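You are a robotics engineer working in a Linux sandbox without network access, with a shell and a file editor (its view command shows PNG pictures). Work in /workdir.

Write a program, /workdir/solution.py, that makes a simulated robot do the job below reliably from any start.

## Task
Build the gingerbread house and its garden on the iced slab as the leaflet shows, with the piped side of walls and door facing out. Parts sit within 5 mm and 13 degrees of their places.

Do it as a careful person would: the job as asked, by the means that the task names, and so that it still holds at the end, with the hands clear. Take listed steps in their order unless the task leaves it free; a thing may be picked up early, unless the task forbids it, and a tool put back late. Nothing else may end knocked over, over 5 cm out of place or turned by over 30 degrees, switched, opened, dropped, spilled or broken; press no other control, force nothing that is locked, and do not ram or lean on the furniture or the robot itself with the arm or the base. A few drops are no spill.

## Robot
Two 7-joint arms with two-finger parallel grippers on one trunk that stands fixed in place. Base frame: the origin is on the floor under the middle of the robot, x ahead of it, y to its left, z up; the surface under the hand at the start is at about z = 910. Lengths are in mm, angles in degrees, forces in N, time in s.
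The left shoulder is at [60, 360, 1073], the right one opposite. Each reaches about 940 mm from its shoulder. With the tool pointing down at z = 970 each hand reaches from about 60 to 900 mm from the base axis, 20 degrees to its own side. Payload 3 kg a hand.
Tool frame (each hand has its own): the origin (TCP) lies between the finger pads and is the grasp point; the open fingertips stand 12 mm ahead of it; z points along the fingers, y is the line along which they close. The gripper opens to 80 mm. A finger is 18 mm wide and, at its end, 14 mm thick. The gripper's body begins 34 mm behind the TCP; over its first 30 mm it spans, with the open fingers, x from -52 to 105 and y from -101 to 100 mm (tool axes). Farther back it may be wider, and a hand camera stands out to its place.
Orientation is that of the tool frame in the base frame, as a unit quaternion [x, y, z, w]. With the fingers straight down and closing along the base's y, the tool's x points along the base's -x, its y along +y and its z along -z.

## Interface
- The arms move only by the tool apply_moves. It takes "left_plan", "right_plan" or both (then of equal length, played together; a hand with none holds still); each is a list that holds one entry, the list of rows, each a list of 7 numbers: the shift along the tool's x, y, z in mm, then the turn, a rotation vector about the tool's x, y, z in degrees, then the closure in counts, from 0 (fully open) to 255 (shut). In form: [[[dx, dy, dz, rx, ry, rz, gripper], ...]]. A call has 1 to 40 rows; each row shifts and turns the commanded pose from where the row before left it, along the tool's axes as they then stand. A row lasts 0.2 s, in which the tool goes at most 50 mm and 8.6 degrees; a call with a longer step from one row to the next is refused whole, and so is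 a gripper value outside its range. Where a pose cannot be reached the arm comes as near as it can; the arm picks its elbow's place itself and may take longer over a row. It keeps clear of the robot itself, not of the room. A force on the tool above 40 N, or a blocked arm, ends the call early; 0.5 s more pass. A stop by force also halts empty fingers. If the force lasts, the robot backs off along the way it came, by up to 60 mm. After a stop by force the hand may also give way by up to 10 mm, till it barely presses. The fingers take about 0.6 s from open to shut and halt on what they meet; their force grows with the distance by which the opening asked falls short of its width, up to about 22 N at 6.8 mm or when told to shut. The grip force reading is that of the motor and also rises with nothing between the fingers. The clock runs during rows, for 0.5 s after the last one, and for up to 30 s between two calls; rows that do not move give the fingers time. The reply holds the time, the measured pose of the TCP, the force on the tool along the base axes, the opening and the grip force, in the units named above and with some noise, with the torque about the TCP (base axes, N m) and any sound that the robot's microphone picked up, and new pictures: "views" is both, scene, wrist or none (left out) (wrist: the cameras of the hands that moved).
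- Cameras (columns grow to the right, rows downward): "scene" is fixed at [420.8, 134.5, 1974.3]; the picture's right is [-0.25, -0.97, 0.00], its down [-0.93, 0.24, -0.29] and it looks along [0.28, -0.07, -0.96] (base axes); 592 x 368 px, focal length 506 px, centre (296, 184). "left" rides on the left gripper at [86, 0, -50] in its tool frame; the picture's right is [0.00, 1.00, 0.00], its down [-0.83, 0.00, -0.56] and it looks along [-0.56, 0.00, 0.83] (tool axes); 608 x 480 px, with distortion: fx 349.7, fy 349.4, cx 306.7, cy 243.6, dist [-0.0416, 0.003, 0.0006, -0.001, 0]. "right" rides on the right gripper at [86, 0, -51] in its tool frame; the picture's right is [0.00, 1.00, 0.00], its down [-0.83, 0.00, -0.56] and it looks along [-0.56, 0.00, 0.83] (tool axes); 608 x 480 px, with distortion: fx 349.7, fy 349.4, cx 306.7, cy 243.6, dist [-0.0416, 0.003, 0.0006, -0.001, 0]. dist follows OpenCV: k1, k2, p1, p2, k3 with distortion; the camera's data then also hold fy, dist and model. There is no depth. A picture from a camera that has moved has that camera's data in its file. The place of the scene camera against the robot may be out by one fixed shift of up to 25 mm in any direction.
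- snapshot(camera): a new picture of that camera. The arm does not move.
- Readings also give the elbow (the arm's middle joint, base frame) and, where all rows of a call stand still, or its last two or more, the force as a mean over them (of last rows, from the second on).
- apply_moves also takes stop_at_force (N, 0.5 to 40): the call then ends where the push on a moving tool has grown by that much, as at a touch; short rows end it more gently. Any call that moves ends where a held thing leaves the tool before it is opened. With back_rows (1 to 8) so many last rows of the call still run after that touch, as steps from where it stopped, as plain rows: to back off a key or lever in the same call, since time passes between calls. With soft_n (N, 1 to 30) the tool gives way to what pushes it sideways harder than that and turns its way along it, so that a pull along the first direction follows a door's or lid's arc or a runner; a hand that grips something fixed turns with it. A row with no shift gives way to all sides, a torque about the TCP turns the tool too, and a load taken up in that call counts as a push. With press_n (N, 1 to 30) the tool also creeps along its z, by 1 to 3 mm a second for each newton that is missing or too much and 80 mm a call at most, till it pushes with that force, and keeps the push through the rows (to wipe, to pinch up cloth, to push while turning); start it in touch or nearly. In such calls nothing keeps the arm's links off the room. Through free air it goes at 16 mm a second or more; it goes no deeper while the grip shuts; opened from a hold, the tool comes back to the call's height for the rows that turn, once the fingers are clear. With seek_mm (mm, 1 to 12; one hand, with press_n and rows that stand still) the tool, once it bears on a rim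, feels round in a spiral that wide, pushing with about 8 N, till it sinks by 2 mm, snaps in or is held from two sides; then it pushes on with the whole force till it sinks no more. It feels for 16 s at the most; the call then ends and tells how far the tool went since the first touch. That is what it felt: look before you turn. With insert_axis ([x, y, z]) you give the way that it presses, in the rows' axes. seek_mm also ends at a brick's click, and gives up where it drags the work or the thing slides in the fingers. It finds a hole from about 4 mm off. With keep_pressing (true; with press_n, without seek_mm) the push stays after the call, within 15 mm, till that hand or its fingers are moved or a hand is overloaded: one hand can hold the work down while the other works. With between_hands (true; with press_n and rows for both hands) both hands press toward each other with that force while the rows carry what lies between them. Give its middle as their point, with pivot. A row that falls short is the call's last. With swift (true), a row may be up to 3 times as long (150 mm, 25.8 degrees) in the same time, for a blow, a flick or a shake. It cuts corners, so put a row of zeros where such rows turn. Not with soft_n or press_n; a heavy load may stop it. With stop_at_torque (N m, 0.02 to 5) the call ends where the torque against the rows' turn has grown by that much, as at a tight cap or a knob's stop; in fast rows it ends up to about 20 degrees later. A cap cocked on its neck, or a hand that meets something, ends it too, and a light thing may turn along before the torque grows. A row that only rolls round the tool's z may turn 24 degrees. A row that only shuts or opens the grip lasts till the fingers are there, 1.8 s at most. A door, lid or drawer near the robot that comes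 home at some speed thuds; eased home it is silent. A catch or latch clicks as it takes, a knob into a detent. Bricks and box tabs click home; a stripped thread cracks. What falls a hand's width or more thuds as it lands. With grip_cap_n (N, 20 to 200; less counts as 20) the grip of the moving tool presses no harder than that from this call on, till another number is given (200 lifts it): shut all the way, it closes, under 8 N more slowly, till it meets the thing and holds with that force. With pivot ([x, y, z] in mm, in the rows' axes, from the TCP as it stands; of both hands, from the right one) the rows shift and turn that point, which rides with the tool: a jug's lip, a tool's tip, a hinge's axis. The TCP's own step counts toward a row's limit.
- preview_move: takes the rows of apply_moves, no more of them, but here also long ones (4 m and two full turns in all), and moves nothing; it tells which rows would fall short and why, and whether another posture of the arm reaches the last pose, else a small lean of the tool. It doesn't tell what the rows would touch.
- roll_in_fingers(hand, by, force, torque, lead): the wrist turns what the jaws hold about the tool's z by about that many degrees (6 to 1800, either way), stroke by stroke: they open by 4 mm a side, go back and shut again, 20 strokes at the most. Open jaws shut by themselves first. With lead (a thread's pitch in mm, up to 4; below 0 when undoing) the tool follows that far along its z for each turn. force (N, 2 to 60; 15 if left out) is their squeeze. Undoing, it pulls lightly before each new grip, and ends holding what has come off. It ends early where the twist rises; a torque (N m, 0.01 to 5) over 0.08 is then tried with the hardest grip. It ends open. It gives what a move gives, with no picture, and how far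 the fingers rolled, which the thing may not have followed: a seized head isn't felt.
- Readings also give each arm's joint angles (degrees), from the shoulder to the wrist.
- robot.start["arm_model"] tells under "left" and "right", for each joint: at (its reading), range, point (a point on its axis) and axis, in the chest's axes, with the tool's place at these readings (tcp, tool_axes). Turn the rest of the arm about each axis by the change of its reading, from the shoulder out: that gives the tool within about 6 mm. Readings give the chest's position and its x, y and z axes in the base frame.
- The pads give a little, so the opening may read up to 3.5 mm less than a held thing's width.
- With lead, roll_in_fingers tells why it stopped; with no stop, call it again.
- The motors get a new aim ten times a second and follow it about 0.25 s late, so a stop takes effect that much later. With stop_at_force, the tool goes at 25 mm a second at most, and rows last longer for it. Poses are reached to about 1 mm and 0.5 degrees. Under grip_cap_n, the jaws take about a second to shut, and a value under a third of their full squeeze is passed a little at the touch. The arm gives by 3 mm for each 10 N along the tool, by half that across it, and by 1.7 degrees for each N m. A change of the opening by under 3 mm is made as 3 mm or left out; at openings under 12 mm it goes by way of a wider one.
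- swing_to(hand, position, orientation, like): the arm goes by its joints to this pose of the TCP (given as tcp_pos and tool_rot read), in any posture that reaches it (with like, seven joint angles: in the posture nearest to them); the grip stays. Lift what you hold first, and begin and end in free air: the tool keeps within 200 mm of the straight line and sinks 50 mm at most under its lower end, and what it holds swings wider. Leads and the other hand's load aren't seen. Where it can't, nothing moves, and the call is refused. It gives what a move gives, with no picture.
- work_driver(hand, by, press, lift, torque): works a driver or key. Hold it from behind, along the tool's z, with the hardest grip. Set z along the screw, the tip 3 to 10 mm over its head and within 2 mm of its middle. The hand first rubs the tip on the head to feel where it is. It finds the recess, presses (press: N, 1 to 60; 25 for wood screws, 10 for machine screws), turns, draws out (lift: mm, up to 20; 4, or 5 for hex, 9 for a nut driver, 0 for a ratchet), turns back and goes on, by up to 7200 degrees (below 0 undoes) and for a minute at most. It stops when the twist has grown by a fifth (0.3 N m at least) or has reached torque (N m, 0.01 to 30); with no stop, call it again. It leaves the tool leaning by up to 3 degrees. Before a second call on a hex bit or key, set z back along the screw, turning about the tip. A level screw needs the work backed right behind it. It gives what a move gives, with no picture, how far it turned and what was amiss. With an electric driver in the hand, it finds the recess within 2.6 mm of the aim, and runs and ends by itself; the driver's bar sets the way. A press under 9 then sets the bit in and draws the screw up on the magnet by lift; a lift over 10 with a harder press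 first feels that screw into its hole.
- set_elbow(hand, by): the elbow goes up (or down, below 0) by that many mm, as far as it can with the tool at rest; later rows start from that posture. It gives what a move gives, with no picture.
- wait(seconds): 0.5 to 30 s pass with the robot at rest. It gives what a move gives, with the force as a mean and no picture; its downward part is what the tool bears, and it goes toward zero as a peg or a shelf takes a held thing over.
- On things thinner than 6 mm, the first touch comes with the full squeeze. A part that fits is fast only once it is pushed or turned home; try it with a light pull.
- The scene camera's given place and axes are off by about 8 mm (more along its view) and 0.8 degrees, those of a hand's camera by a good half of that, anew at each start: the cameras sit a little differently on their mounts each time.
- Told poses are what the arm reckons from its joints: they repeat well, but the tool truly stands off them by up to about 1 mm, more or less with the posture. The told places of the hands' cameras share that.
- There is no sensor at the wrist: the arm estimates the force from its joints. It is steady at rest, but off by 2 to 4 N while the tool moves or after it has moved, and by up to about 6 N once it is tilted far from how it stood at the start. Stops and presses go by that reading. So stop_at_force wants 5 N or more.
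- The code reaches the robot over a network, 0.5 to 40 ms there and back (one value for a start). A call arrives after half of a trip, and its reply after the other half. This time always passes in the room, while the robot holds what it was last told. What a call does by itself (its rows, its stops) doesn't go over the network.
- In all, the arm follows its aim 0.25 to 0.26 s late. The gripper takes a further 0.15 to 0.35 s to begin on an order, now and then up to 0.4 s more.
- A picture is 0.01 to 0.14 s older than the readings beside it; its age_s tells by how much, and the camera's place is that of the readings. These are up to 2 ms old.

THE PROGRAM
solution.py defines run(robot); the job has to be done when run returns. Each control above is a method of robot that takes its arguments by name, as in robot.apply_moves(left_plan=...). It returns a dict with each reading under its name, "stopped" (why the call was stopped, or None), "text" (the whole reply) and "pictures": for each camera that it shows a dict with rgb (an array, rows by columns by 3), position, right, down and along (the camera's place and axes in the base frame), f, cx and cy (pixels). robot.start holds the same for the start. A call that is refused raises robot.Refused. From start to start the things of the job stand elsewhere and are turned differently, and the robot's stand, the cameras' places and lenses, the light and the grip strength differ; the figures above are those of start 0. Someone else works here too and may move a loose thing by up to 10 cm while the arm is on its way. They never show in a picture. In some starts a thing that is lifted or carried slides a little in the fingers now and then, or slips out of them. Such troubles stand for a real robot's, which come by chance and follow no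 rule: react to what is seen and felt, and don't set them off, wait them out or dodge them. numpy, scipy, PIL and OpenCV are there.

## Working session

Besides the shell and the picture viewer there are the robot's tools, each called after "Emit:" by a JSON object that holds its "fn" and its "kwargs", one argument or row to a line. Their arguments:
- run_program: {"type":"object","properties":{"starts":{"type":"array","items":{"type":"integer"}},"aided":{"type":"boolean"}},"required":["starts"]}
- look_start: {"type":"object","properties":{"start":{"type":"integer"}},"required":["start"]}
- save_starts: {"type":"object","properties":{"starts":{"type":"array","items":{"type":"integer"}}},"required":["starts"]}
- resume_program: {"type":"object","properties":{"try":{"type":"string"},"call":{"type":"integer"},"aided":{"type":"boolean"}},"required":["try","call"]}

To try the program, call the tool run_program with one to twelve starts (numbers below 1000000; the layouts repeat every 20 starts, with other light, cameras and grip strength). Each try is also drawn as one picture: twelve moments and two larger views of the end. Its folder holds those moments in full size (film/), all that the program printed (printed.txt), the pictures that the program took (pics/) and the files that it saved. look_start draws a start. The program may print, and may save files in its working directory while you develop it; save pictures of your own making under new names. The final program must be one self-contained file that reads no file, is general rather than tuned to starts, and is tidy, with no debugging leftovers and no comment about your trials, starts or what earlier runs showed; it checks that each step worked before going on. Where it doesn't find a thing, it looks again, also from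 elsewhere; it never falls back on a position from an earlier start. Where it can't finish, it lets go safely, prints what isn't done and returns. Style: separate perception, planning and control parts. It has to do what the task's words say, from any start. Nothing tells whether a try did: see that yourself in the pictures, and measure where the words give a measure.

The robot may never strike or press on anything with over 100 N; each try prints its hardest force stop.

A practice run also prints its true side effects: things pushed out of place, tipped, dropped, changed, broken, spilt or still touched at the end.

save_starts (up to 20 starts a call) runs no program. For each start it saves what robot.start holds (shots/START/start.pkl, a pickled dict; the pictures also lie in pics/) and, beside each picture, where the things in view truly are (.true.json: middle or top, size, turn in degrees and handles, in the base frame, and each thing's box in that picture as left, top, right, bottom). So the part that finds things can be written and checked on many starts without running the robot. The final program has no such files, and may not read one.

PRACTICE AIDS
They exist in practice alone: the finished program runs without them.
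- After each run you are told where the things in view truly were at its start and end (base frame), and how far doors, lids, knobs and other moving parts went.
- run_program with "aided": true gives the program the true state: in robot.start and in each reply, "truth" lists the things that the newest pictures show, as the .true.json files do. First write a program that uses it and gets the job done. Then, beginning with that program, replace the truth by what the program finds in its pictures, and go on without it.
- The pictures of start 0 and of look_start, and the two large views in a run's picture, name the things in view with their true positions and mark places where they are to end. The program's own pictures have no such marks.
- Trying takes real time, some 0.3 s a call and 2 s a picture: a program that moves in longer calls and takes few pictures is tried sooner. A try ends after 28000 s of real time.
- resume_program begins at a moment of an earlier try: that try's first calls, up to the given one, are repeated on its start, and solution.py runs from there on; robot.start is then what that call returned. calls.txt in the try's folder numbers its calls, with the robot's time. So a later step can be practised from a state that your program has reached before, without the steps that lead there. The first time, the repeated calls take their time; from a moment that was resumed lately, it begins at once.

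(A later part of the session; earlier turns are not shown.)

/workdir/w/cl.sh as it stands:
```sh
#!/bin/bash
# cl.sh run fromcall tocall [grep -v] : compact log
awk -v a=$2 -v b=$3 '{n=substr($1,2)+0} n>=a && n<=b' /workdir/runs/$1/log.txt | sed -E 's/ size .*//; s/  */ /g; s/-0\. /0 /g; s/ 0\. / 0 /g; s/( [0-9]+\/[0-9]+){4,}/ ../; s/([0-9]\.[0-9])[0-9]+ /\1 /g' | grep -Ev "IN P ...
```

```bash
cd /workdir; sed -n '/===== set in the plain gable/,/Setback/p' runs/048_start187/log.txt | sed -E 's/( [0-9]+\/[0-9]+){4,}/ ../; s/ size .*//; s/  */ /g' | cut -c1-230 | head -80
```

```text
[49 67s] ===== set in the plain gable
[53 68s] recognise [27, 28] plain gable 0.88 .. [805.92 437.15 968.01] x [ 1. 0.07 -0. ] z [0. 0. 1.] belief-truth [-0.08 0.15 0.01]
[55 70s] fit [29] slab 447/448 d[-0.06 0.2 -0. -0. 0. -0. ]
[58 70s] TEXT ["stopped in row 8 (left hand): the force on the tool changed by as much as was asked; the commanded pose now lies on the row's line, as far along as the tool got"]
[58 70s] feel left short 4.2 [0.2 0.2 0.6]
[63 70s] press left [-4.5 1.4 18.2] [602.2 40.8 940.2]
[67 70s] fit [30] slab 723/723 d[ 6.22 -4.23 -0. 0. -0. -0.25]
[67 70s] slid slab [-16. 8. 0.] [-9.86 3.84 -0. ] -1.3744775358097208
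[71 73s] recognise [31, 32] plain gable 0.88 .. [805.94 436.83 968.02] x [ 1. 0.06 -0. ] z [0. 0. 1.] belief-truth [-0.06 -0.17 0.02]
[71 73s] plan plain gable | left g0.0 c0.8 gap25 at[ 0. 0. 72.] z[-0. -0. -1.] | left g0.0 c0.6 gap25 at[ 0. 0. 72.] z[-0. -0. -1.]
[73 74s] fit [31, 32, 33] plain gable 178/200+174/200+118/121 d[-0.15 0.02 0.01 0.05 -0.04 0.06]
[75 74s] opening left 25 24.7 0.2
[77 74s] feel left short 1.1 [ 0.1 -0.2 1.1]
[79 74s] opening left 0 6.1 19.3
[85 74s] fit [34] slab 669/677 d[ 0.14 0.45 0. -0. 0. 0.01]
[89 75s] fit [35, 36] plain gable 129/139+30/52 d[ 2.44 0.64 -0.2 -0.32 0.16 0.26] slab 672/677+413/415 d[-0.01 -0.14 -0. -0. 0. -0.02]
[89 75s] measured [-1.75 -2.21 30.31 -0.17 0.48 0.15] in hand [ 2.44 0.64 -0.2 -0.32 0.16 0.26] belief-truth [ 0.29 1.2 -0.2 ]
[96 76s] fit [37, 38] plain gable 81/91+39/42 d[-0.47 0.34 0.52 -0.08 -0.09 0.36] slab 594/601+372/375 d[ 0.13 0.06 0. -0. 0. 0.01]
[96 76s] measured [ 1.29 0.6 9.97 -0.07 -0.4 -0.45] in hand [ 1.97 0.36 0.33 -0.08 0.07 0.36] belief-truth [ 0.03 1.59 -0.53]
[102 76s] feel left short 0.3 [ 0.5 -0.1 1.1]
[104 76s] fit [39, 40] plain gable 70/81+30/42 d[-0.25 0.4 -0.04 0.25 -0.22 0.44] slab 588/595+349/352 d[-0.01 -0.07 -0. -0. 0. -0.01]
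[104 76s] measured [-0.04 0.31 -0.89 -0.01 -0.26 -0.02] in hand [ 1.72 0.42 0.3 0.25 -0.15 0.44] belief-truth [ 0.23 0.82 -0.39]
[107 76s] opening left 12 12.2 0.1
[109 76s] opening left 25 25.1 0.1
[113 77s] fit [41, 42] plain gable 96/102+107/118 d[ 0.25 0.09 -1.06 -0.07 -0.16 0.22] slab 589/602+483/485 d[-0.09 -0.08 -0. -0. 0. 0.02]
[113 77s] IN PLACE plain gable True [1.12 0.27] [ 0.33 0.17 -1.06] belief-truth [ 0.25 1.23 -0.56]
[113 77s] ===== set in the star gable
[117 78s] recognise [43, 44] star gable 0.90 .. [761.16 434.3 967.85] x [ 1. 0.07 -0. ] z [ 0. -0. 1.] belief-truth [ 0.16 0.3 -0.15]
[117 80s] plan star gable | left g0.0 c0.0 gap25 at[ 0. 0. 72.] z[-0. 0. -1.] | left g0.0 c0.0 gap25 at[ 0. 0. 72.] z[-0. -0. -1.]
[119 80s] fit [43, 44, 45] star gable 198/215+186/211+114/125 d[ 0.01 -0.18 0.05 0.05 0.01 0.05]
[121 80s] opening left 25 25.1 0.0
[123 80s] feel left short 0.8 [-0.5 -0.3 -1. ]
[125 80s] opening left 0 6.1 33.2
[131 81s] fit [46] slab 589/606 d[ 0.43 -0.27 -0. -0. 0. -0.01]
[134 82s] fit [47, 48] star gable 155/172+47/54 d[-1.24 -0.46 -0.81 -0.3 -0.41 0.46] slab 544/562+513/514 d[-0.09 -0.08 0. -0. -0. -0.02]
[134 82s] measured [ 0.47 -2.58 32.12 -0.74 0.02 -0.35] in hand [-1.24 -0.46 -0.81 -0.3 -0.41 0.46] belief-truth [-0.3 -0.25 0.62]
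[141 82s] fit [49, 50] star gable 119/131+39/51 d[ 0.29 -0.38 0.03 -0.36 -0.23 0.54] slab 481/504+486/495 d[ 0.09 -0.03 0. -0. -0. 0.01]
[141 82s] measured [-0.51 -0.35 10.77 0.18 -0.51 0.03] in hand [-0.94 -0.4 -0.78 -0.36 -0.64 0.54] belief-truth [-0.58 -0.77 0.27]
[144 83s] TEXT ["stopped in row 5 (left hand): the force on the tool changed by as much as was asked; the commanded pose now lies on the row's line, as far along as the tool got"]
[144 83s] feel left short 1.7 [0. 0.6 0.8]
[146 83s] fit [51, 52] star gable 123/128+30/42 d[-0.22 -0.4 0.01 -0.33 0.16 0.13] slab 460/486+464/476 d[-0.03 0.1 0. -0. 0. -0.01]
[146 83s] measured [ 0.56 -0.44 0.66 0.09 -0.08 0.29] in hand [-1.16 -0.41 -0.77 -0.33 -0.47 0.13] belief-truth [-0.19 -0.72 0.16]
[149 83s] opening left 12 12.2 0.1
[151 83s] opening left 25 25.1 0.0
[155 84s] fit [53, 54] star gable 161/173+91/117 d[ 0.81 0.36 -0.21 0.15 -0.3 0.21] slab 484/500+521/522 d[-0.18 -0.04 0. -0. -0. 0. ]
[155 84s] IN PLACE star gable True [1.08 0.39] [ 0.98 0.42 -0.21] belief-truth [0.14 0.16 0.29]
[155 84s] ===== set in the left side wall
[159 85s] recognise [55, 56] left side wall 0.98 .. [716.69 431.22 948.93] x [ 1. 0.07 -0.01] z [0.01 0. 1. ] belief-truth [ 0.69 0.22 -1.07]
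[159 87s] plan left side wall | left g0.0 c0.0 gap25 at[ 0. 0. 43.] z[-0.01 -0. -1. ] | left g0.0 c0.0 gap25 at[ 0. 0. 43.] z[-0. -0. -1.]
[161 87s] fit [55, 56, 57] left side wall 103/105+102/105+85/101 d[-0.22 -0.26 0.34 0.02 -0.14 0.02]
[163 87s] opening left 25 25.1 0.0
[165 87s] feel left short 0.7 [0.7 0.4 0.2]
[167 87s] opening left 0 6.5 35.1
[173 87s] fit [58] slab 506/511 d[ 0.08 0.1 0. 0. -0. 0.02]
[177 88s] fit [59, 60] left side wall 85/89+55/68 d[ 1.22 -0.01 -0.7 0.06 0.51 0.01] slab 465/511+176/189 d[-0.26 -0.19 0. -0. 0. -0.04]
[177 88s] measured [-0.48 0.55 91.29 0.16 0.06 -0.43] in hand [ 1.22 -0.01 -0.7 0.06 0.51 0.01] belief-truth [0.57 0.08 0.29]
[184 89s] fit [61, 62] left side wall 79/82+56/71 d[ 0.21 -0.06 0.1 0.11 0.16 0.15] slab 464/511+129/132 d[ 0.02 -0.04 0. -0. 0. 0.01]
[184 89s] measured [ 0.3 0.38 69.99 0.32 0.11 -0. ] in hand [ 1.43 -0.06 -0.6 0.11 0.67 0.15] belief-truth [ 0.32 0.25 -0.01]
[190 89s] feel left short 0.8 [ 1.2 -0.4 1.7]
[197 89s] fit [63, 64] left side wall 15/16+17/37 d[-0.03 0.01 0.1 -0.04 0.09 0.34] slab 470/511+31/36 d[-0. 0.1 -0. -0. 0. 0.01]
[197 89s] fit [63] left side wall 15/16 d[ 0.09 -0. -0.1 0. 0.53 -0. ]
[197 90s] fit [63, 64] left side wall 9/16+20/23 d[-1.46 -0.58 4.14 -0.2 -8.47 0.03] slab 470/511+32/39 d[-0.04 -0.03 -0. -0. 0. 0.01]
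[197 90s] fit [63] left side wall 14/18 d[-1.14 0. 1.16 0. 12.1 -0. ]
[197 90s] fit [63, 64] left side wall 9/16+22/24 d[-0.12 -0.62 3.34 -0.21 -5.71 0.09] slab 470/511+32/35 d[-0.05 -0.03 -0. -0. 0. 0.01]
[197 90s] fit [63] left side wall 14/16 d[ 0.49 -0. -0.55 0. -13.12 0. ]
[197 90s] fit [63, 64] left side wall 9/16+21/23 d[-1.83 -0.57 4.33 -0.21 -9.4 0.07] slab 470/511+31/39 d[-0.04 -0.02 -0. -0. 0. 0.01]
[197 91s] fit [63] left side wall 15/16 d[ 0.05 -0. -8.06 0. 0.65 -0. ]
[197 91s] fit [63, 64] left side wall 9/16+20/23 d[-1.5 -0.58 4.07 -0.2 -8.57 0.04] slab 470/511+32/39 d[-0.04 -0.03 -0. -0. 0. 0.01]
[197 91s] fit [63] left side wall 14/17 d[-2.47 -0. -7.47 0. 14.52 -0. ]
[197 91s] fit [63, 64] left side wall 10/17+19/22 d[-0.74 -0.57 3.68 -0.2 -7.23 0.04] slab 470/511+32/39 d[-0.05 -0.02 -0. -0. 0. 0.01]
[197 91s] fit [63] left side wall 0/0 d[0. 0. 0. 0. 0. 0.]
[197 92s] fit [63, 64] left side wall 0/0+25/25 d[-5.49 -0.7 3.02 -0.3 -7.14 0.35] slab 470/511+32/39 d[ 0. -0.06 -0. -0. 0. 0.01]
[197 92s] fit [63] left side wall 12/16 d[-0.01 -0. -0.14 -0. 1.2 -0. ]
[197 92s] fit [63, 64] left side wall 27/31+18/33 d[-0.69 -0.54 1.11 -0.62 -1.54 -0.13] slab 470/511+32/39 d[-0.09 0.01 -0. -0. 0. 0.01]
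[197 92s] fit [63] left side wall 27/31 d[-1.3 -0. -1.77 0. 14.91 -0. ]
[197 93s] fit [63, 64] left side wall 20/23+21/35 d[ 0.99 -0.62 1.25 -0.57 -1.13 0.26] slab 470/511+32/35 d[-0.12 -0.01 -0. -0. 0. 0.01]
[197 93s] fit [63] left side wall 12/16 d[ 0.12 0. 1.73 0. -13.34 0. ]
[197 93s] fit [63, 64] left side wall 27/31+19/34 d[-0.97 -0.58 1.36 -0.64 -1.95 -0.01] slab 470/511+32/39 d[-0.09 -0. -0. -0. 0. 0.01]
[197 93s] fit [63] left side wall 27/31 d[-1.05 -0. -7.71 0. -0.04 -0. ]
[197 94s] fit [63, 64] left side wall 20/23+21/35 d[ 0.97 -0.62 1.22 -0.56 -1.1 0.25] slab 470/511+32/35 d[-0.12 -0.02 -0. -0. 0. 0.01]
```

```bash
cd /workdir; cat w/sheetp.py | head -40; awk '$1>=168 && $1<=186' runs/048_start178/moves.txt | cut -c1-200; sed -n 168,186p runs/048_start178/calls.txt; ls runs/048_start178/pics | sed -n 50,62p
```

```text
"sheetp.py RUN call call ... : contact sheet of a run's own pictures (by snapshot call; turned upright) -> pics/v.png"
import sys,glob,cv2,numpy as np
a=sys.argv[1:];cols=3;w=500
if '-c' in a: i=a.index('-c');cols=int(a[i+1]);del a[i:i+2]
if '-w' in a: i=a.index('-w');w=int(a[i+1]);del a[i:i+2]
ims=[]
calls=[int(l.split()[0]) for l in open(f'/workdir/runs/{a[0]}/calls.txt') if 'snapshot' in l]
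files=sorted(f for f in glob.glob(f'/workdir/runs/{a[0]}/pics/*.png') if '/000_' not in f)
files.sort(key=lambda f:int(f.split('/')[-1].split('_')[0]))
assert len(calls)==len(files),(len(calls),len(files))
for n in a[1:]:
        f=files[calls.index(int(n))]
        im=cv2.imread(f)
        if 'scene' not in f: im=cv2.rotate(im,cv2.ROTATE_180)
        im=cv2.resize(im,(w,w*480//608),interpolation=cv2.INTER_AREA);cv2.putText(im,n+' '+f.split('/')[-1],(5,18),0,.6,(0,0,255),2);ims.append(im)
while len(ims)%cols: ims.append(ims[0]*0)
cv2.imwrite('/workdir/pics/v.png',np.vstack([np.hstack(ims[i:i+cols]) for i in range(0,len(ims),cols)]))
168 left 2 [ 0.73  0.31  0.27 -0.1   0.13 -0.09] [ 780.7   89.2 1003.9] [ 2.5 -1.2 -1. ] 6.1 20.5 [  0  46  27  67  -6  66 -69] 
169 left 2 [-0.51  0.22  0.24  0.09 -0.07  0.07] [ 780.6   88.  1003.8] [ 2.7 -1.5 -0.7] 6.1 20.4 [  0  46  27  67  -6  66 -69] 
170 left 2 [ 0.82 -0.03 -0.11 -0.09  0.07 -0.07] [ 780.4   89.2 1003.7] [ 2.3 -1.  -0.9] 6.1 20.2 [  0  46  27  67  -6  66 -69] 
171 left 2 [-0.7   0.08  0.29  0.09 -0.07  0.07] [ 780.4   87.8 1003.6] [ 3.3 -1.7 -0.9] 6.1 20.7 [  0  46  27  67  -6  66 -69] 
172 left 2 [-0.15 -0.78 -0.79  0.   -0.   -0.  ] [ 779.6   88.4 1004.4] [ 3.8 -1.3 -0.4] 6.1 20.7 [  0  45  27  67  -6  66 -69] 
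173 left 6 [ 0.34  0.61 -0.45 -0.01  0.06 -0.02] [781.   89.  992.7] [ 1.4 -2.1  0.3] 6.1 20.8 [  0  46  27  68  -6  64 -69] 
176 left 1 [ 0.1  -0.   -0.03  0.   -0.   -0.  ] [781.   89.1 992.7] [ 1.2 -1.2  0.7] 6.1 20.1 [  0  46  27  68  -6  64 -69] 
177 left 1 [ 0.02 -0.    1.24  0.   -0.   -0.  ] [781.   88.8 991.5] [ 2.  -2.3 -0.4] 12.2 0.1 [  0  46  27  68  -6  64 -69] 
178 left 1 [-0.05  0.   -0.19  0.   -0.   -0.  ] [781.   88.8 991.7] [ 2.1 -2.3 -0.4] 12.2 0.1 [  0  46  27  68  -6  64 -69] 
179 left 1 [-0.1   0.    0.03  0.   -0.   -0.  ] [781.   88.7 991.7] [ 2.  -2.4 -0.4] 25.1 0.0 [  0  46  27  68  -6  64 -69] 
180 left 1 [-0. -0.  0.  0. -0. -0.] [781.   88.7 991.7] [ 2.  -2.4 -0.3] 25.1 0.1 [  0  46  27  68  -6  64 -69] 
181 left 8 [ 0.49 -0.38 -0.14  0.   -0.   -0.  ] [ 780.4  104.6 1049.7] [ 2.9 -0.2 -1.7] 25.1 0.0 [ -1  43  27  64  -5  71 -70] 
183 left 1 [-0.07 -0.    0.12  0.   -0.   -0.  ] [ 780.4  104.5 1049.6] [ 2.9 -0.2 -1.8] 80.0 0.1 [ -1  43  27  64  -5  71 -70] 
185 left 10 [-0.31 -0.4   0.26 -0.17 -0.22  0.42] [ 756.6  131.5 1111.3] [ 2.  -1.   0.6] 80.0 0.0 [  6  37  18  62 -10  82 -38] 
168 357.1 s apply_moves
169 358.1 s apply_moves
170 359.0 s apply_moves
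171 359.9 s apply_moves
172 360.9 s apply_moves
173 362.6 s apply_moves
174 362.6 s snapshot
175 362.7 s snapshot
176 363.9 s apply_moves
177 365.1 s apply_moves
178 365.8 s apply_moves
179 367.0 s apply_moves
180 367.7 s apply_moves
181 369.8 s apply_moves
182 369.9 s snapshot
183 371.2 s apply_moves
184 371.2 s snapshot
185 374.5 s apply_moves
186 374.5 s snapshot
058_left.png
060_left.json
060_left.png
064_left.json
064_left.png
068_right.json
068_right.png
071_right.json
071_right.png
073_right.json
073_right.png
076_right.json
076_right.png
```

```bash
cd /workdir; python w/sheetp.py 048_start178 174 175 182 184 186 188 -c 3 -w 600
```

```text
(no output)
```

View /workdir/pics/v.png

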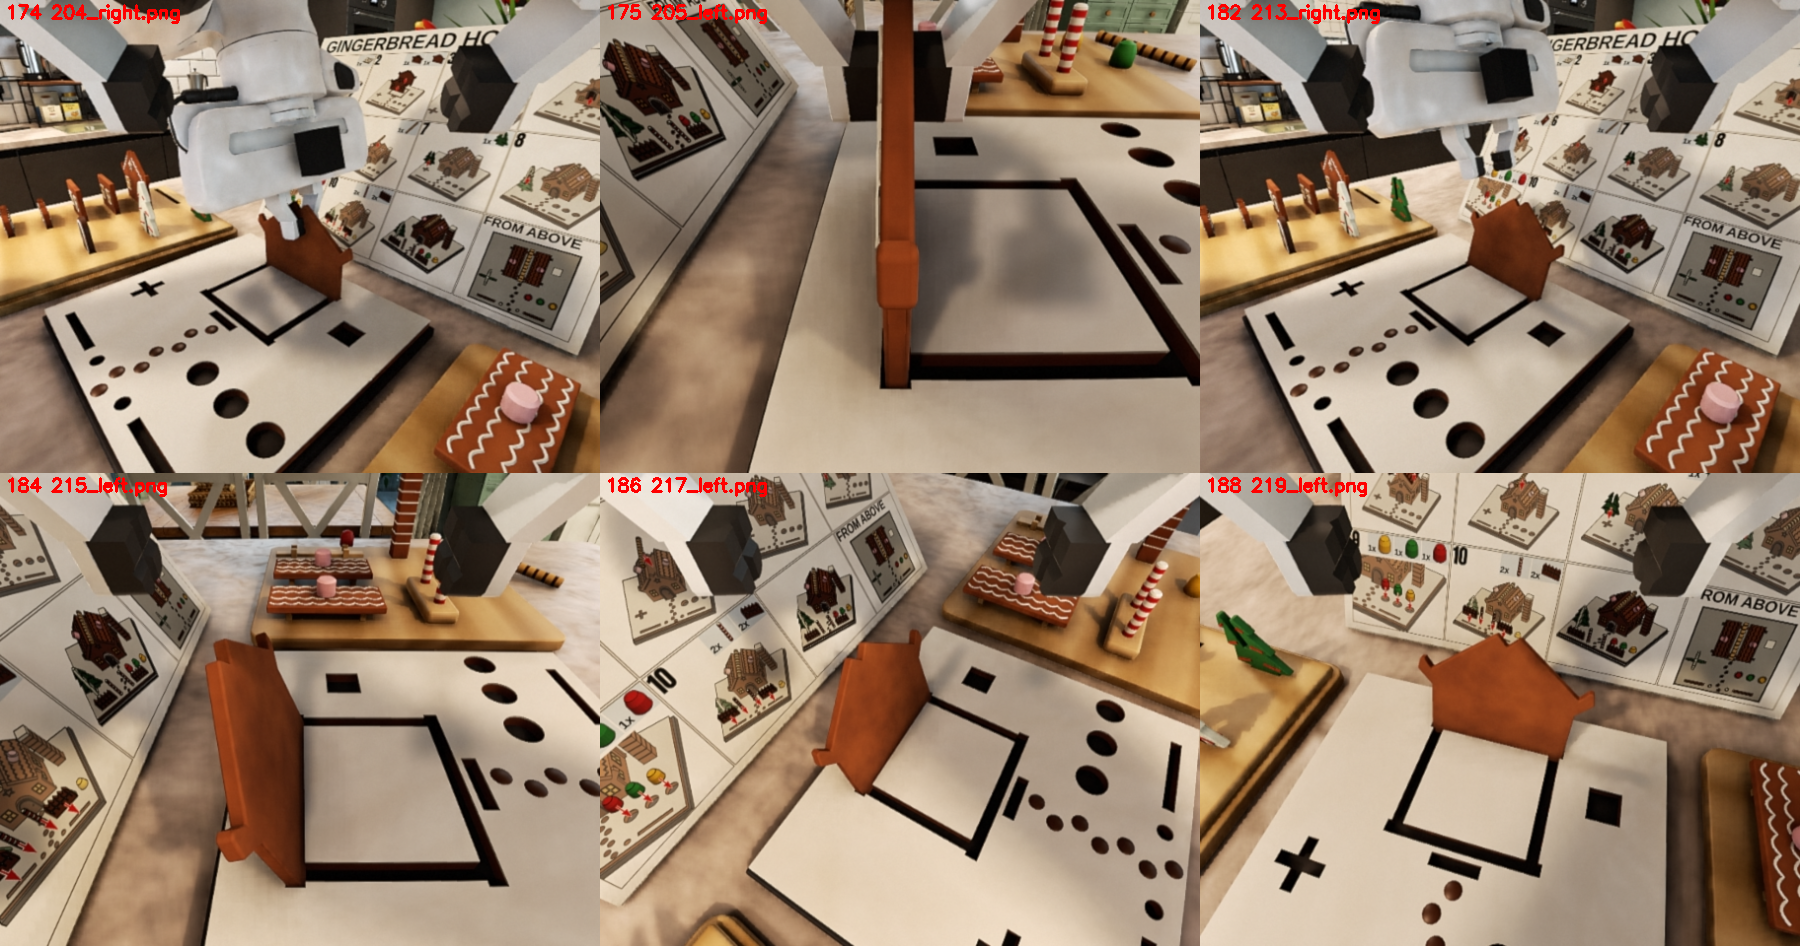

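```bash
cd /workdir; for d in runs/0[2-4]*; do [ -f $d/log.txt ] && grep -B1 "it is not seen in its place after" $d/log.txt | grep "IN PLACE" | sed -E "s/ size .*//; s/  */ /g; s|^|${d#runs/} |" ; done | cut -c1-170; echo; for d in runs/0[2-4]*; do [ -f $d/log.txt ] && grep -c "IN PLACE" $d/log.txt; done | wc -l
```

```text
023_start131 [990 311s] IN PLACE left fence False [ 3.39 13.59] [ 3.39 -0.05 -0.01] belief-truth [-0.2 0.24 -0.01]
027_start136 [194 73s] IN PLACE plain gable False [2.65 1.48] [-1.62 0.54 -2.03] belief-truth [ 8.53 0.44 -1.53]
027_start136 [603 142s] IN PLACE left roof panel False [4.65 2.76] [-0.79 4.1 2.04] belief-truth [0.34 2.25 2.14]
048_start176 [1644 1533s] IN PLACE right roof panel False [0. 0.] [0. 0. 0.] belief-truth [ 1.49 -23.41 58.11]
048_start178 [184 89s] IN PLACE plain gable False [0. 0.] [0. 0. 0.] belief-truth [-13.56 0.28 2.5 ]
048_start178 [541 165s] IN PLACE door False [0. 0.] [0. 0. 0.] belief-truth [ 5.23 -0.67 -0. ]
048_start178 [883 535s] IN PLACE right roof panel False [0. 0.] [0. 0. 0.] belief-truth [ 2.13 -4.81 21.11]
048_start178 [1259 869s] IN PLACE left roof panel False [0. 0.] [0. 0. 0.] belief-truth [ 2.06 5.27 21.11]
048_start178 [1659 1192s] IN PLACE wafer roll False [0. 0.] [0. 0. 0.] belief-truth [ 1.2 0.33 43.8 ]
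048_start183 [576 144s] IN PLACE green tree False [0. 0.] [0. 0. 0.] belief-truth [-9.29 0.49 1.5 ]
048_start183 [653 178s] IN PLACE green tree False [0. 0.] [0. 0. 0.] belief-truth [-9.2 1.16 1.5 ]
048_start187 [857 459s] IN PLACE right roof panel False [0. 0.] [0. 0. 0.] belief-truth [-8.44 0.14 21.11]

57
```

```bash
cd /workdir; cat src/b_kit.py
```

```text
# --------------------------------------------------------------------------------------------
# The kit. A flat part's frame lies in the middle of its foot, with the piped face towards -x.
# The slab's frame lies on the icing, in the middle of the house.
# --------------------------------------------------------------------------------------------

TABLE = 910.0
SLAB_HEIGHT = 18.0
SLOT_DEPTH = 8.0
FINGERTIP = 12.0
FACING, ACROSS, UPRIGHT = np.eye(3)


def slot(x, y, size_x, size_y):
    return "dark", box((x - size_x / 2, x + size_x / 2), (y - size_y / 2, y + size_y / 2), (-1, 0))


def spot(x, y, radius):
    return "dark", lathe([(radius, -1), (radius, 0)], 16 if radius > 8 else 12) + [x, y, 0]


def square(half_width, heights):
    return box((-half_width, half_width), (-half_width, half_width), heights)


def window(y, z):
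    return "piping", box((-4.1, -3), y, z)


def bead(colour, start, end, width=2.2):
    """A line piped on the face between two points in (y, z)."""
    aside = unit(np.subtract(end, start))[::-1] * [width / 2, -width / 2]
    return colour, plate([start - aside, start + aside, end + aside, end - aside], 1.0) - [3.6, 0, 0]


def on_both_faces(pieces):
    return pieces + [(colour, corners * [-1, 1, 1]) for colour, corners in pieces]


def piped(colour, line, width=2.2):
    return [bead(colour, *ends, width) for ends in itertools.pairwise(line)]


def gable(window_sides, ornament):
    """A gable wall with its hooks for the roof, two windows, a zigzag under each slope and half an ornament."""
    zigzag = [(11.8 + 7.5 * (k // 2) + 3.3 * (k % 2), 84.5 - 5.85 * (k // 2) - 5.2 * (k % 2)) for k in range(11)]
    wall = [("brown", plate([(0, 0), (52, 0), (52, 58.3), (7.2, 93), (0, 85.6)])),
            ("brown", plate([(52, 46.3), (63, 56.7), (59, 65.4), (57.6, 65.7), (52, 58.3)]))]
    piping = [window(window_sides, (23.4, 45.2)), *piped("piping", zigzag), *piped("piping", ornament, 1.8)]
    return Shape(mirrored(wall + piping), 0.9)


def arch(radius, steps):
    return [(radius * np.cos(a), 34 + radius * np.sin(a)) for a in np.linspace(0, np.pi, steps + 1)]


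def tree(colour, top, joint):
    """A tree biscuit: two halves with a slit between them, joined between two heights."""
    tiers = [[(15.9, 0), (15.9, 10.8)], [(15.9, 10.8), (29.3, 12.2), (29.1, 13.7), (17.1, 34.3)],
             [(17.1, 34.3), (23.3, 35), (22.9, 36.5), (12.1, 55)], [(12.1, 55), (16.3, 55.7), (16.1, 57.2), top]]
    halves = [(colour, plate(tier + [(4.25, tier[0][1]), (4.25, tier[-1][1])])) for tier in tiers]
    dashes = [bead("stripe", *ends)
              for ends in (((7, 20.3), (23, 17.3)), ((7, 41.3), (18.3, 38.7)), ((6.8, 61.3), (12, 58.7)))]
    return Shape(mirrored(halves + on_both_faces(dashes)) + [(colour, box((-3.5, 3.5), (-4.3, 4.3), joint))], 0.8)


def scallops(cusps, bulge):
    """A row of piped scallops along the top of a roof panel."""
    line = [(cusps + rise, x + along)
            for x in range(-52, 52, 13) for along, rise in ((0, 0), (4.2, bulge), (8.8, bulge))]
    beads = piped("piping", [*line, (cusps, 52)], 1.8)
    return [(colour, apply(shift(z=2.7) @ turn(y=90), corners)) for colour, corners in beads]


def banded(colour, radius, length, band_colour, bands, width):
    """A rod along z with coloured bands round it."""
    rings = [(band_colour, lathe([(radius + 0.1, z - width / 2), (radius + 0.1, z + width / 2)], 12)) for z in bands]
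    return Shape([(colour, lathe([(radius, 0), (radius, length)], 12))] + rings)


SLAB = Shape(
    [("white", box((-164.5, 79.5), (-130, 130), (-SLAB_HEIGHT, -0.02))),
     *[("black", box(x, y, (-SLAB_HEIGHT, -2))) for x, y in (
         ((-166.5, -164), (-132, 132)), ((79, 81.5), (-132, 132)),
         ((-164, 79), (-132, -129)), ((-164, 79), (129, 132)))],
     slot(42, 0, 8.5, 105.5), slot(-42, 0, 8.5, 105.5), slot(-53.5, 0, 8.5, 33.5), slot(10, -86, 23.5, 23.5),
     slot(-80, 94, 8.5, 33.5), slot(-80, 94, 33.5, 8.5)]
    + mirrored([slot(0, 46, 84, 8.5), slot(-149, 74, 8.5, 61.5), spot(-149, 26, 5.75)])
    + [spot(-97, y, 11.9) for y in (-40, -75, -110)]
    + [spot(-67 - 15 * k, 4 if k % 2 else -4, 5.95) for k in range(7)])
HALF_STAR = [(radius * np.sin(k * np.pi / 5), 69.5 + radius * np.cos(k * np.pi / 5))
             for k, radius in enumerate((9, 4.2) * 3)]
PLAIN_GABLE, STAR_GABLE = gable((11, 36.3), []), gable((25.4, 43), HALF_STAR)
SIDE_WALL = Shape([("brown", box((-3.5, 3.5), (-37.3, 37.3), (0, 56)))]
                  + mirrored([window((7.3, 27), (21.3, 43))]), 0.9)
DOOR = Shape([("cocoa", plate([(16, 0), (-16, 0)] + arch(16, 8)))]
             + piped("trim", [(12.2, 9), *arch(12.2, 6), (-12.2, 9)]), 0.9)
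FENCE = Shape([("brown", box((-3.5, 3.5), (-30, 30), (0, 30)))]
              + [("brown", plate([(y - 6, 30), (y + 6, 30), (y, 38)])) for y in range(-24, 25, 12)]
              + on_both_faces([bead("piping", (y, 10.5), (y, 32)) for y in range(-24, 25, 12)]
                              + [bead("piping", (-27, 20), (27, 20))]), 0.5)
GREEN_TREE = tree("green", (8.3, 69), (0, 36.5))
WHITE_TREE = tree("white", (4.3, 78), (37.5, 78))
CHIMNEY = Shape([("brown", square(11, (0, 102))), ("white", square(11.2, (102, 111)))]
                + [("piping", square(11.5, (z - 0.6, z + 0.6))) for z in range(20, 93, 12)], 1.2)
ROOF = Shape([("brown", box((-55, 55), (-25, 25), (0, 6))), ("pink", lathe([(9, 5), (9, 22), (7, 24)]))]
             + mirrored(scallops(5.2, 3.8) + scallops(17.2, 3.8)), 0.8)
STICK = banded("white", 5, 62, "stripe", np.arange(6) * 10 + 6, 5)
WAFER = banded("wood", 6.5, 112, "chocolate", np.arange(9) * 12 + 8, 3.6)
GUMDROPS = {colour: Shape([(colour, lathe([(10, 0), (11, 1), (10.4, 15), (7.2, 22)]))])
            for colour in ("red", "green", "yellow")}

RACK = Shape([("wood", box((-256, 30), (-192, 73), (-12, 0))), ("wood", box((-252, 26), (-188, 69), (0, 8)))])
BOARD = Shape([("wood", box((-113, 177), (-44, 225), (-12, 0))), ("wood", box((-15, 15), (110, 203), (0, 14))),
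               ("wood", box((48, 168), (-7, 7), (0, 4.5)))]
              + [("wood", box((x - 4, x + 4), (y - 21, y + 21), (0, 10))) for x in (71, 142) for y in (90, 175)]
              + mirrored([("wood", box((x - 4, x + 4), (7, 12.5), (0, 14))) for x in (72, 144)]))
BACKDROP = Shape([("white", np.vstack([box((110, 500), (-290, 290), (-SLAB_HEIGHT,)),
                                       box((270, 500), (-290, 290), (230,))]))])


@functools.lru_cache(maxsize=None)
def hand_shape(gap):
    """The gripper, its camera and the wrist in the tool frame, at a given opening."""
    y = gap / 2
    fingers = mirrored([
        ("hand", box((-9, 9), (y, y + 14), (-6, 12))),
        ("hand", np.vstack([box((-9, 9), (y, y + 14), (-6,)), box((-10.5, 10.5), (y + 8, y + 26), (-24, -36))]))])
    camera = [(x, y, z) for x, z in ((70, -70), (82, -87), (107, -70), (95, -52)) for y in (-19, 19)]
    return Shape(fingers + [("hand", corners) for corners in (
        np.vstack([box((-18, 18), (-98, 98), (-34,)), box((-23, 23), (-102, 102), (-45, -110))]),
        box((-52, -20), (-19, 19), (-46, -88)),
        np.array(camera, float),
        np.vstack([box((20,), (-7, 7), (-92, -104)), box((80,), (-7, 7), (-70, -82))]),
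        lathe([(48, -100), (48, -260)], 8))])


@dataclass(frozen=True, eq=False)
class Grip:
    """A way to hold a part: the tool's pose in the part's frame."""
    pose: np.ndarray
    width: float
    cost: float


@dataclass(frozen=True, eq=False)
class Span:
    """A place where a part can be pinched at all, and by how much the fingers may tilt there."""
    closing: np.ndarray
    width: float
    middle: tuple
    tilt: int = 45


@dataclass(frozen=True, eq=False)
class Kind:
    """What is known of a sort of part: its looks, its symmetries, how it is held and how it may lie.

    Its grips are made for setting it in; its spans serve once it has fallen. The fingers shut on
    most parts with a capped force, but squeeze what even that would crush only by so many
    millimetres. A brittle part does not bear the grip of both hands at once.
    """
    shape: Shape
    colours: tuple
    symmetries: np.ndarray
    grips: list
    spans: list
    rests: list
    squeeze: float = 0.0
    brittle: bool = False

    @property
    def round(self):
        return len(self.symmetries) > 12


def pinches(closing, width, points, tilts, backs=(0,), cost=0.0, towards=-UP):
    """Grips at points, coming from a direction tilted about the closing line, the TCP a little back."""
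    grips = []
    for (rank, point), tilt, back, flip in itertools.product(enumerate(points), tilts, backs, (1, -1)):
        y, z = flip * np.asarray(closing, float), apply(turn(*np.multiply(closing, tilt)), towards)
        pose = shift(*(point - back * z))
        pose[:3, :3] = np.c_[np.cross(y, z), y, z]
        grips.append(Grip(pose, width, cost + 0.3 * rank + (tilt / 35) ** 2 + back / 5))
    return grips


def spins(count):
    return np.array([turn(z=360 * k / count) for k in range(count)])


def rod_symmetries(length):
    return np.concatenate([spins(24), spins(24) @ about((0, 0, length / 2), turn(y=180))])


def by_faces(points):
    return pinches(FACING, 7, points, range(-45, 46, 15))


def by_edges(width, points):
    return pinches(ACROSS, width, points, (-15, 15, *range(-60, 61, 10)), cost=1.0)


def across(width, heights, tilt=45):
    return [Span(ACROSS, width, (0, 0, z), tilt) for z in heights]


def upright(height, places):
    return [Span(UPRIGHT, height, (0, y, height / 2)) for y in places]


def faces(places, heights):
    return [Span(FACING, 7, point) for point in box((0,), places, heights)]


FLAT_RESTS = [turn(), turn(y=90), turn(y=-90)]
TREE_SPANS = (across(58.5, [13], 15) + across(46.5, [36], 15) + across(32, [0.5, 3], 30)
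              + faces((-11, 11), (10, 28, 46)) + faces([0], [62]))
PLAIN_GABLES, STAR_GABLES = (
    Kind(shape, ("brown", "piping"), spins(1), by_faces([(0, 0, 72), (0, 0, 78), (0, -20, 66), (0, 20, 66)]),
         upright(66, (-50, 50)) + faces((-42, -20, 0, 20, 42), (10, 32, 54)) + faces((-15, 15), [72]), FLAT_RESTS)
    for shape in (PLAIN_GABLE, STAR_GABLE))
SIDE_WALLS = Kind(SIDE_WALL, ("brown", "piping"), spins(1),
                  by_faces([(0, 0, 43), (0, 0, 48), (0, -14, 46), (0, 14, 46)]),
                  across(74.6, (10, 28, 46)) + upright(56, (-30, -15, 0, 15, 30)) + faces((-27, 0, 27), (10, 28, 46)),
                  FLAT_RESTS)
DOORS = Kind(DOOR, ("cocoa", "trim"), spins(1), by_edges(32, [(x, 0, z) for x in (-2, -4, -6, -7.5) for z in (27, 31)]),
             across(32, (4, 14, 24)) + upright(50, [0]) + faces((-7, 7), (8, 24, 38)), FLAT_RESTS, brittle=True)
FENCES = Kind(FENCE, ("brown", "piping"), spins(2), by_faces([(0, 0, 27)]) + by_edges(60, [(0, 0, 24), (0, 0, 28)]),
              across(60, (4, 22)) + upright(38, (-18, 6, 18)) + faces((-21, 0, 21), (9, 24)), FLAT_RESTS[:2])
GREEN_TREES = Kind(GREEN_TREE, ("green", "stripe"), spins(2), by_faces([(0, 0, 54), (0, 0, 60)]),
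                   TREE_SPANS + upright(69, [0]), FLAT_RESTS[:2])
WHITE_TREES = Kind(WHITE_TREE, ("white", "stripe"), spins(2), by_faces([(0, 16, 54), (0, 16, 59), (0, 0, 68)]),
                   TREE_SPANS, FLAT_RESTS[:2])
CHIMNEYS = Kind(CHIMNEY, ("brown", "piping"), spins(4),
                pinches(ACROSS, 22, [(0, 0, 92), (0, 0, 100)], range(0, 61, 15)),
                across(22, (4, 15, 40, 65, 90, 106)), [turn(), turn(y=90)])
ROOFS = Kind(ROOF, ("brown", "piping", "pink"), spins(2),
             [grip for spin in spins(12)[:6] for grip in
              pinches(spin[:3, 1], 18, [(0, 0, 17)], (0, -15, 15, -28, 28, -38, 38, -48, 48), backs=(4, 7, 9.5))],
             [Span(ACROSS, 50, (x, 0, 3)) for x in (-46, -25, 25, 46)]
             + [Span(UPRIGHT, 6, point) for point in box((-45, -25, 25, 45), (-14, 14), [3])], [turn(), turn(y=180)])
STICKS = Kind(STICK, ("stripe",), rod_symmetries(62), pinches(ACROSS, 10, [(0, 0, 49), (0, 0, 55)], range(0, 61, 15)),
              across(10, (3, 12, 31, 50, 59)), [turn(), turn(y=90)], 1.8)
WAFERS = Kind(WAFER, ("chocolate", "wood"), rod_symmetries(112),
              pinches(ACROSS, 13, [(0, 0, z) for z in (56, 44, 68, 32, 80)], range(0, 46, 15), backs=(7.5, 9),
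                      towards=FACING),
              across(13, (32, 44, 56, 68, 80)), [turn(y=90)], 0.7)
GUMDROP_KINDS = {colour: Kind(shape, (colour,), spins(24),
                              pinches(ACROSS, 21, [(0, 0, 10), (0, 0, 13)], range(0, 81, 10), backs=(7, 9))
                              + pinches(ACROSS, 21, [(0, 0, 10)], (0, 20, 40, 60), (7, 9), towards=UP),
                              across(21, [11]) + upright(22, [0]), [turn(), turn(y=90), turn(y=180)])
                 for colour, shape in GUMDROPS.items()}


class Part(Thing):
    """A part of the kit: where the kit holds it, where it belongs on the slab and how it gets there.

    On its way in it is lined up at each of the stages, given as offsets from its seat.
    """

    def __init__(self, name, kind, tray, home, seat, stages=((0, 0, SLOT_DEPTH + 3),)):
        super().__init__(name, kind.shape, kind.colours)
        self.kind, self.tray, self.home = kind, tray, home
        self.seat, self.stages = shift(z=-SLOT_DEPTH) @ seat, np.array(stages, float)
        self.failed_widths, self.blocked_tools = [], []


class World:
    """Everything on the table, with the parts in the order of the leaflet's steps."""

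    def __init__(self):
        self.slab = Thing("slab", SLAB, ("dark",))
        self.backdrop = Thing("leaflet", BACKDROP)
        self.rack = rack = Thing("rack", RACK, ("wood",))
        self.board = board = Thing("board", BOARD, ("wood",))
        self.trays = [self.slab, rack, board]
        between_gables, over_tree, on_top = ((0, 0, 70), (0, 0, 11)), ((0, 0, 73), (0, 0, 11)), ((0, 0, 14),)
        self.parts = [
            Part("plain gable", PLAIN_GABLES, rack, shift(), shift(42) @ turn(z=180)),
            Part("star gable", STAR_GABLES, rack, shift(-45), shift(-42)),
            Part("left side wall", SIDE_WALLS, rack, shift(-90), shift(0, 46) @ turn(z=-90), between_gables),
            Part("right side wall", SIDE_WALLS, rack, shift(-135), shift(0, -46) @ turn(z=90), between_gables),
            Part("chimney", CHIMNEYS, board, shift(), shift(10, -86)),
            Part("door", DOORS, rack, shift(-150, -135), shift(-53.5), ((-45, 0, 25), (0, 0, 11))),
            Part("right roof panel", ROOFS, board, shift(108, 90, 10), shift(0, -32.2, 73.6) @ turn(x=37.6), on_top),
            Part("left roof panel", ROOFS, board, shift(108, 175, 10), shift(0, 32.2, 73.6) @ turn(x=-37.6), on_top),
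            Part("wafer roll", WAFERS, board, None, shift(-56, 0, 94.8) @ turn(y=90), on_top),
            Part("green tree", GREEN_TREES, rack, shift(0, -135), shift(-80, 94)),
            Part("white tree", WHITE_TREES, rack, shift(-75, -135), shift(-80, 94) @ turn(z=90), over_tree),
            *[Part(f"{colour} gumdrop", GUMDROP_KINDS[colour], board, None, shift(-97, y))
              for colour, y in (("red", -40), ("green", -75), ("yellow", -110))],
            Part("right fence", FENCES, rack, shift(-225), shift(-149, -74)),
            Part("left fence", FENCES, rack, shift(-180), shift(-149, 74)),
            Part("left stick", STICKS, board, shift(0, 180), shift(-149, 26)),
            Part("right stick", STICKS, board, shift(0, 130), shift(-149, -26))]

    def scene(self, *left_out):
        return [thing for thing in self.trays + self.parts if thing.known and thing not in left_out]

    def load(self, carrier):
        return [part for part in self.parts if part.carrier is carrier]

    def slots(self, tray):
        """The shapes and places of the parts for which a tray has slots."""
        if tray is self.slab:
            return [(part.shape, part.seat) for part in self.parts]
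        return [(part.shape, part.home) for part in self.parts if part.tray is tray and part.home is not None]
```

```bash
cd /workdir; W=200 w/cl.sh 048_start183 535 720 | head -70; awk '$1>=564 && $1<=578' runs/048_start183/moves.txt | cut -c1-200
```

```text
[538 137s] ===== set in the green tree
[542 138s] recognise [146, 147] green tree 0.8 207/253 41/206 [808.3 259.1 956.21] x [ 0.9 0.2 0 ] z [0. 0 1.] belief-truth [-0.6 0.1 0.21]
[542 140s] plan green tree | left g0.0 c0.0 gap25 at[ 0 0. 54.] z[0 0 -1.] | left g0.0 c0.0 gap25 at[ 0 0. 54.] z[0 0 -1.]
[548 140s] feel left short 0.3 [-0.7 0.4 2. ]
[560 142s] measured [ 0.6 0.3 32.3 -0.2 -0.0 -0.64] in hand [ 0.0 0.0 -0.0 -0.5 -0.1 0.47] belief-truth [-0.6 -0.2 -0.17]
[563 143s] measured [ 0.0 0.3 10.5 0.5 -0.3 -0.11] in hand [ 0.2 0.1 0.0 -0.6 0.1 0.51] belief-truth [-0.4 0.4 0.05]
[565 143s] feel left short 1.2 [ 1. -1.9 3.6]
[567 143s] measured [ 0.0 -0.1 -0.3 -0.1 0.8 0.16] in hand [ 0.1 0.1 0.3 -0.2 -0.0 0.24] belief-truth [ 0.3 0.2 -0.87]
[576 144s] IN PLACE green tree False [0. 0.] [0. 0 0.] belief-truth [-9.2 0.4 1.5 ]
[576 144s] PRINT Setback (set in the green tree): it is not seen in its place after it was let go.
[576 144s] ===== set in the green tree
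[581 145s] recognise [158, 159] green tree 0.2 66/250 33/219 [625.6 93.6 953.66] x [ 1. -0.0 0.03] z [-0.0 -0.0 1. ] belief-truth [-7.3 -1.3 0.66]
[591 153s] recognise [161, 162, 163] green tree 0.8 .. [633.2 94. 951.74] x [ 0.9 -0.0 -0.33] z [ 0.3 -0.0 0.95] belief-truth [ 0.2 -1. -1.26]
[611 173s] recognise [170, 171] green tree 0.8 257/292 26/274 [633.0 94.3 951.96] x [ 0.9 -0.0 -0.32] z [ 0.3 -0.0 0.95] belief-truth [ 0.0 -0.6 -1.04]
[611 174s] plan green tree | left g0.0 c0.0 gap25 at[ 0 0. 54.] z[-0.3 0.0 -0.95] | left g0.0 c0.0 gap25 at[ 0 0. 54.] z[0 0 -1.]
[619 174s] feel left short 0.8 [ 0.3 -1.1 0.5]
[631 176s] measured [ 1.6 1.9 31.8 0.1 -0.3 -0.65] in hand [ 0.9 0.1 -1.1 -0.5 0.1 0.48] belief-truth [0.4 0.0 0.38]
[636 176s] measured [ 0.2 0.3 10.8 0.3 -0.4 0.1 ] in hand [ 0.9 0.1 -0.9 -0.6 0.4 0.3 ] belief-truth [-0.1 0.4 0.34]
[642 176s] TEXT ["stopped in row 5 (left hand): the force on the tool changed by as much as was asked; the commanded pose now lies on the row's line, as far along as the tool got"]
[642 176s] feel left short 1.0 [ 1.6 -1. 1.7]
[644 177s] measured [-0.1 -0.3 -0.1 -0.3 0.2 0.23] in hand [ 0.8 0.4 -0.7 -0.3 0.2 0.18] belief-truth [-0.2 0.1 -0.67]
[653 178s] IN PLACE green tree False [0. 0.] [0. 0 0.] belief-truth [-9.2 1.1 1.5 ]
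[653 178s] PRINT Setback (set in the green tree): it is not seen in its place after it was let go.
[653 178s] ===== set in the green tree
[658 179s] recognise [182, 183] green tree 0.2 70/252 33/215 [625.4 93.1 953.96] x [ 1. -0.0 0.03] z [-0.0 -0.0 1. ] belief-truth [-7.5 -0.8 0.96]
[668 186s] recognise [185, 186, 187] green tree 0.8 .. [633.3 93.9 951.95] x [ 0.9 -0.0 -0.33] z [ 0.3 -0.0 0.95] belief-truth [ 0.3 -0.0 -1.05]
[686 206s] recognise [194, 195] green tree 0.8 262/295 30/271 [633.2 93.8 951.88] x [ 0.9 -0.0 -0.32] z [ 0.3 -0.0 0.95] belief-truth [ 0.2 -0.1 -1.12]
[686 207s] plan green tree | left g0.0 c0.0 gap25 at[ 0 0. 54.] z[-0.3 0.0 -0.95] | left g0.0 c0.0 gap25 at[ 0 0. 54.] z[0 0 -1.]
[692 208s] feel left short 0.5 [ 1.1 -1.6 0.7]
[703 209s] measured [ 1.3 0.1 32.6 -0.1 -0.8 -0.92] in hand [ 0.4 0.0 -1.3 -0.6 -0.2 0.59] belief-truth [-0.2 -0.5 0.11]
[710 210s] measured [ 0.2 0.6 10.6 0.2 -0.6 0.27] in hand [ 0.5 0.1 -1.1 -0.7 -0.1 0.45] belief-truth [-0.2 -0.2 0.16]
[714 210s] TEXT ["stopped in row 6 (left hand): the force on the tool changed by as much as was asked; the commanded pose now lies on the row's line, as far along as the tool got"]
[714 210s] feel left short 0.8 [ 0 -2.4 1. ]
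[716 211s] measured [ 0.1 -0.1 -0.3 -0.1 0.5 0.17] in hand [ 0.4 0.3 -1.1 -0.1 -0.1 0.24] belief-truth [ 0.2 0.2 -0.83]
564 left 2 [ 0.5  -0.15 -0.34 -0.07 -0.31 -0.37] [623.5  95.7 985.4] [ 0.4 -1.6  0. ] 6.2 21.6 [ 28  18  -4 108   2  55 -70] 
565 left 6 [-0.04  0.78 -0.95  0.42 -0.    0.11] [624.4  95.1 974. ] [ 1.  -1.9  3.6] 6.2 21.2 [ 28  19  -4 108   2  54 -70] 
568 left 1 [-0.01 -0.1   0.1  -0.   -0.   -0.  ] [624.3  95.1 973.9] [ 0.9 -1.9  4. ] 6.2 21.7 [ 28  19  -4 108   2  54 -70] 
569 left 1 [-0.12 -0.27  1.21  0.08  0.08 -0.  ] [624.   95.  972.7] [ 1.5 -1.8  1.5] 12.4 0.1 [ 28  19  -4 108   2  54 -70] 
570 left 1 [-0.   -0.   -0.2  -0.08 -0.08  0.  ] [624.   95.  972.9] [ 1.4 -1.9  1.3] 12.4 0.0 [ 28  19  -4 108   2  54 -70] 
571 left 1 [ 0.  0.  0. -0. -0. -0.] [624.   95.  972.9] [ 1.5 -1.8  1.4] 25.2 0.1 [ 28  19  -4 108   2  54 -70] 
572 left 1 [ 0.  0.  0. -0. -0. -0.] [624.   95.  972.9] [ 1.5 -1.8  1.3] 25.2 0.0 [ 28  19  -4 108   2  54 -70] 
573 left 8 [-0.27 -0.29 -0.3  -0.   -0.   -0.  ] [ 624.8   94.8 1033.2] [ 0.2 -0.9 -0.2] 25.2 0.1 [ 28  16  -3 104   2  62 -70] 
575 left 1 [ 0.   0.   0.1 -0.  -0.  -0. ] [ 624.8   94.8 1033.1] [ 0.2 -1.  -0.1] 80.0 0.2 [ 28  16  -3 104   2  62 -70] 
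577 left 10 [-0.13 -0.75  0.35 -0.46  0.21  0.26] [ 612.1  114.1 1060.3] [ 0.7 -1.8 -0.7] 80.0 0.0 [ 30  10  -6 108   1  62 -37] 
```

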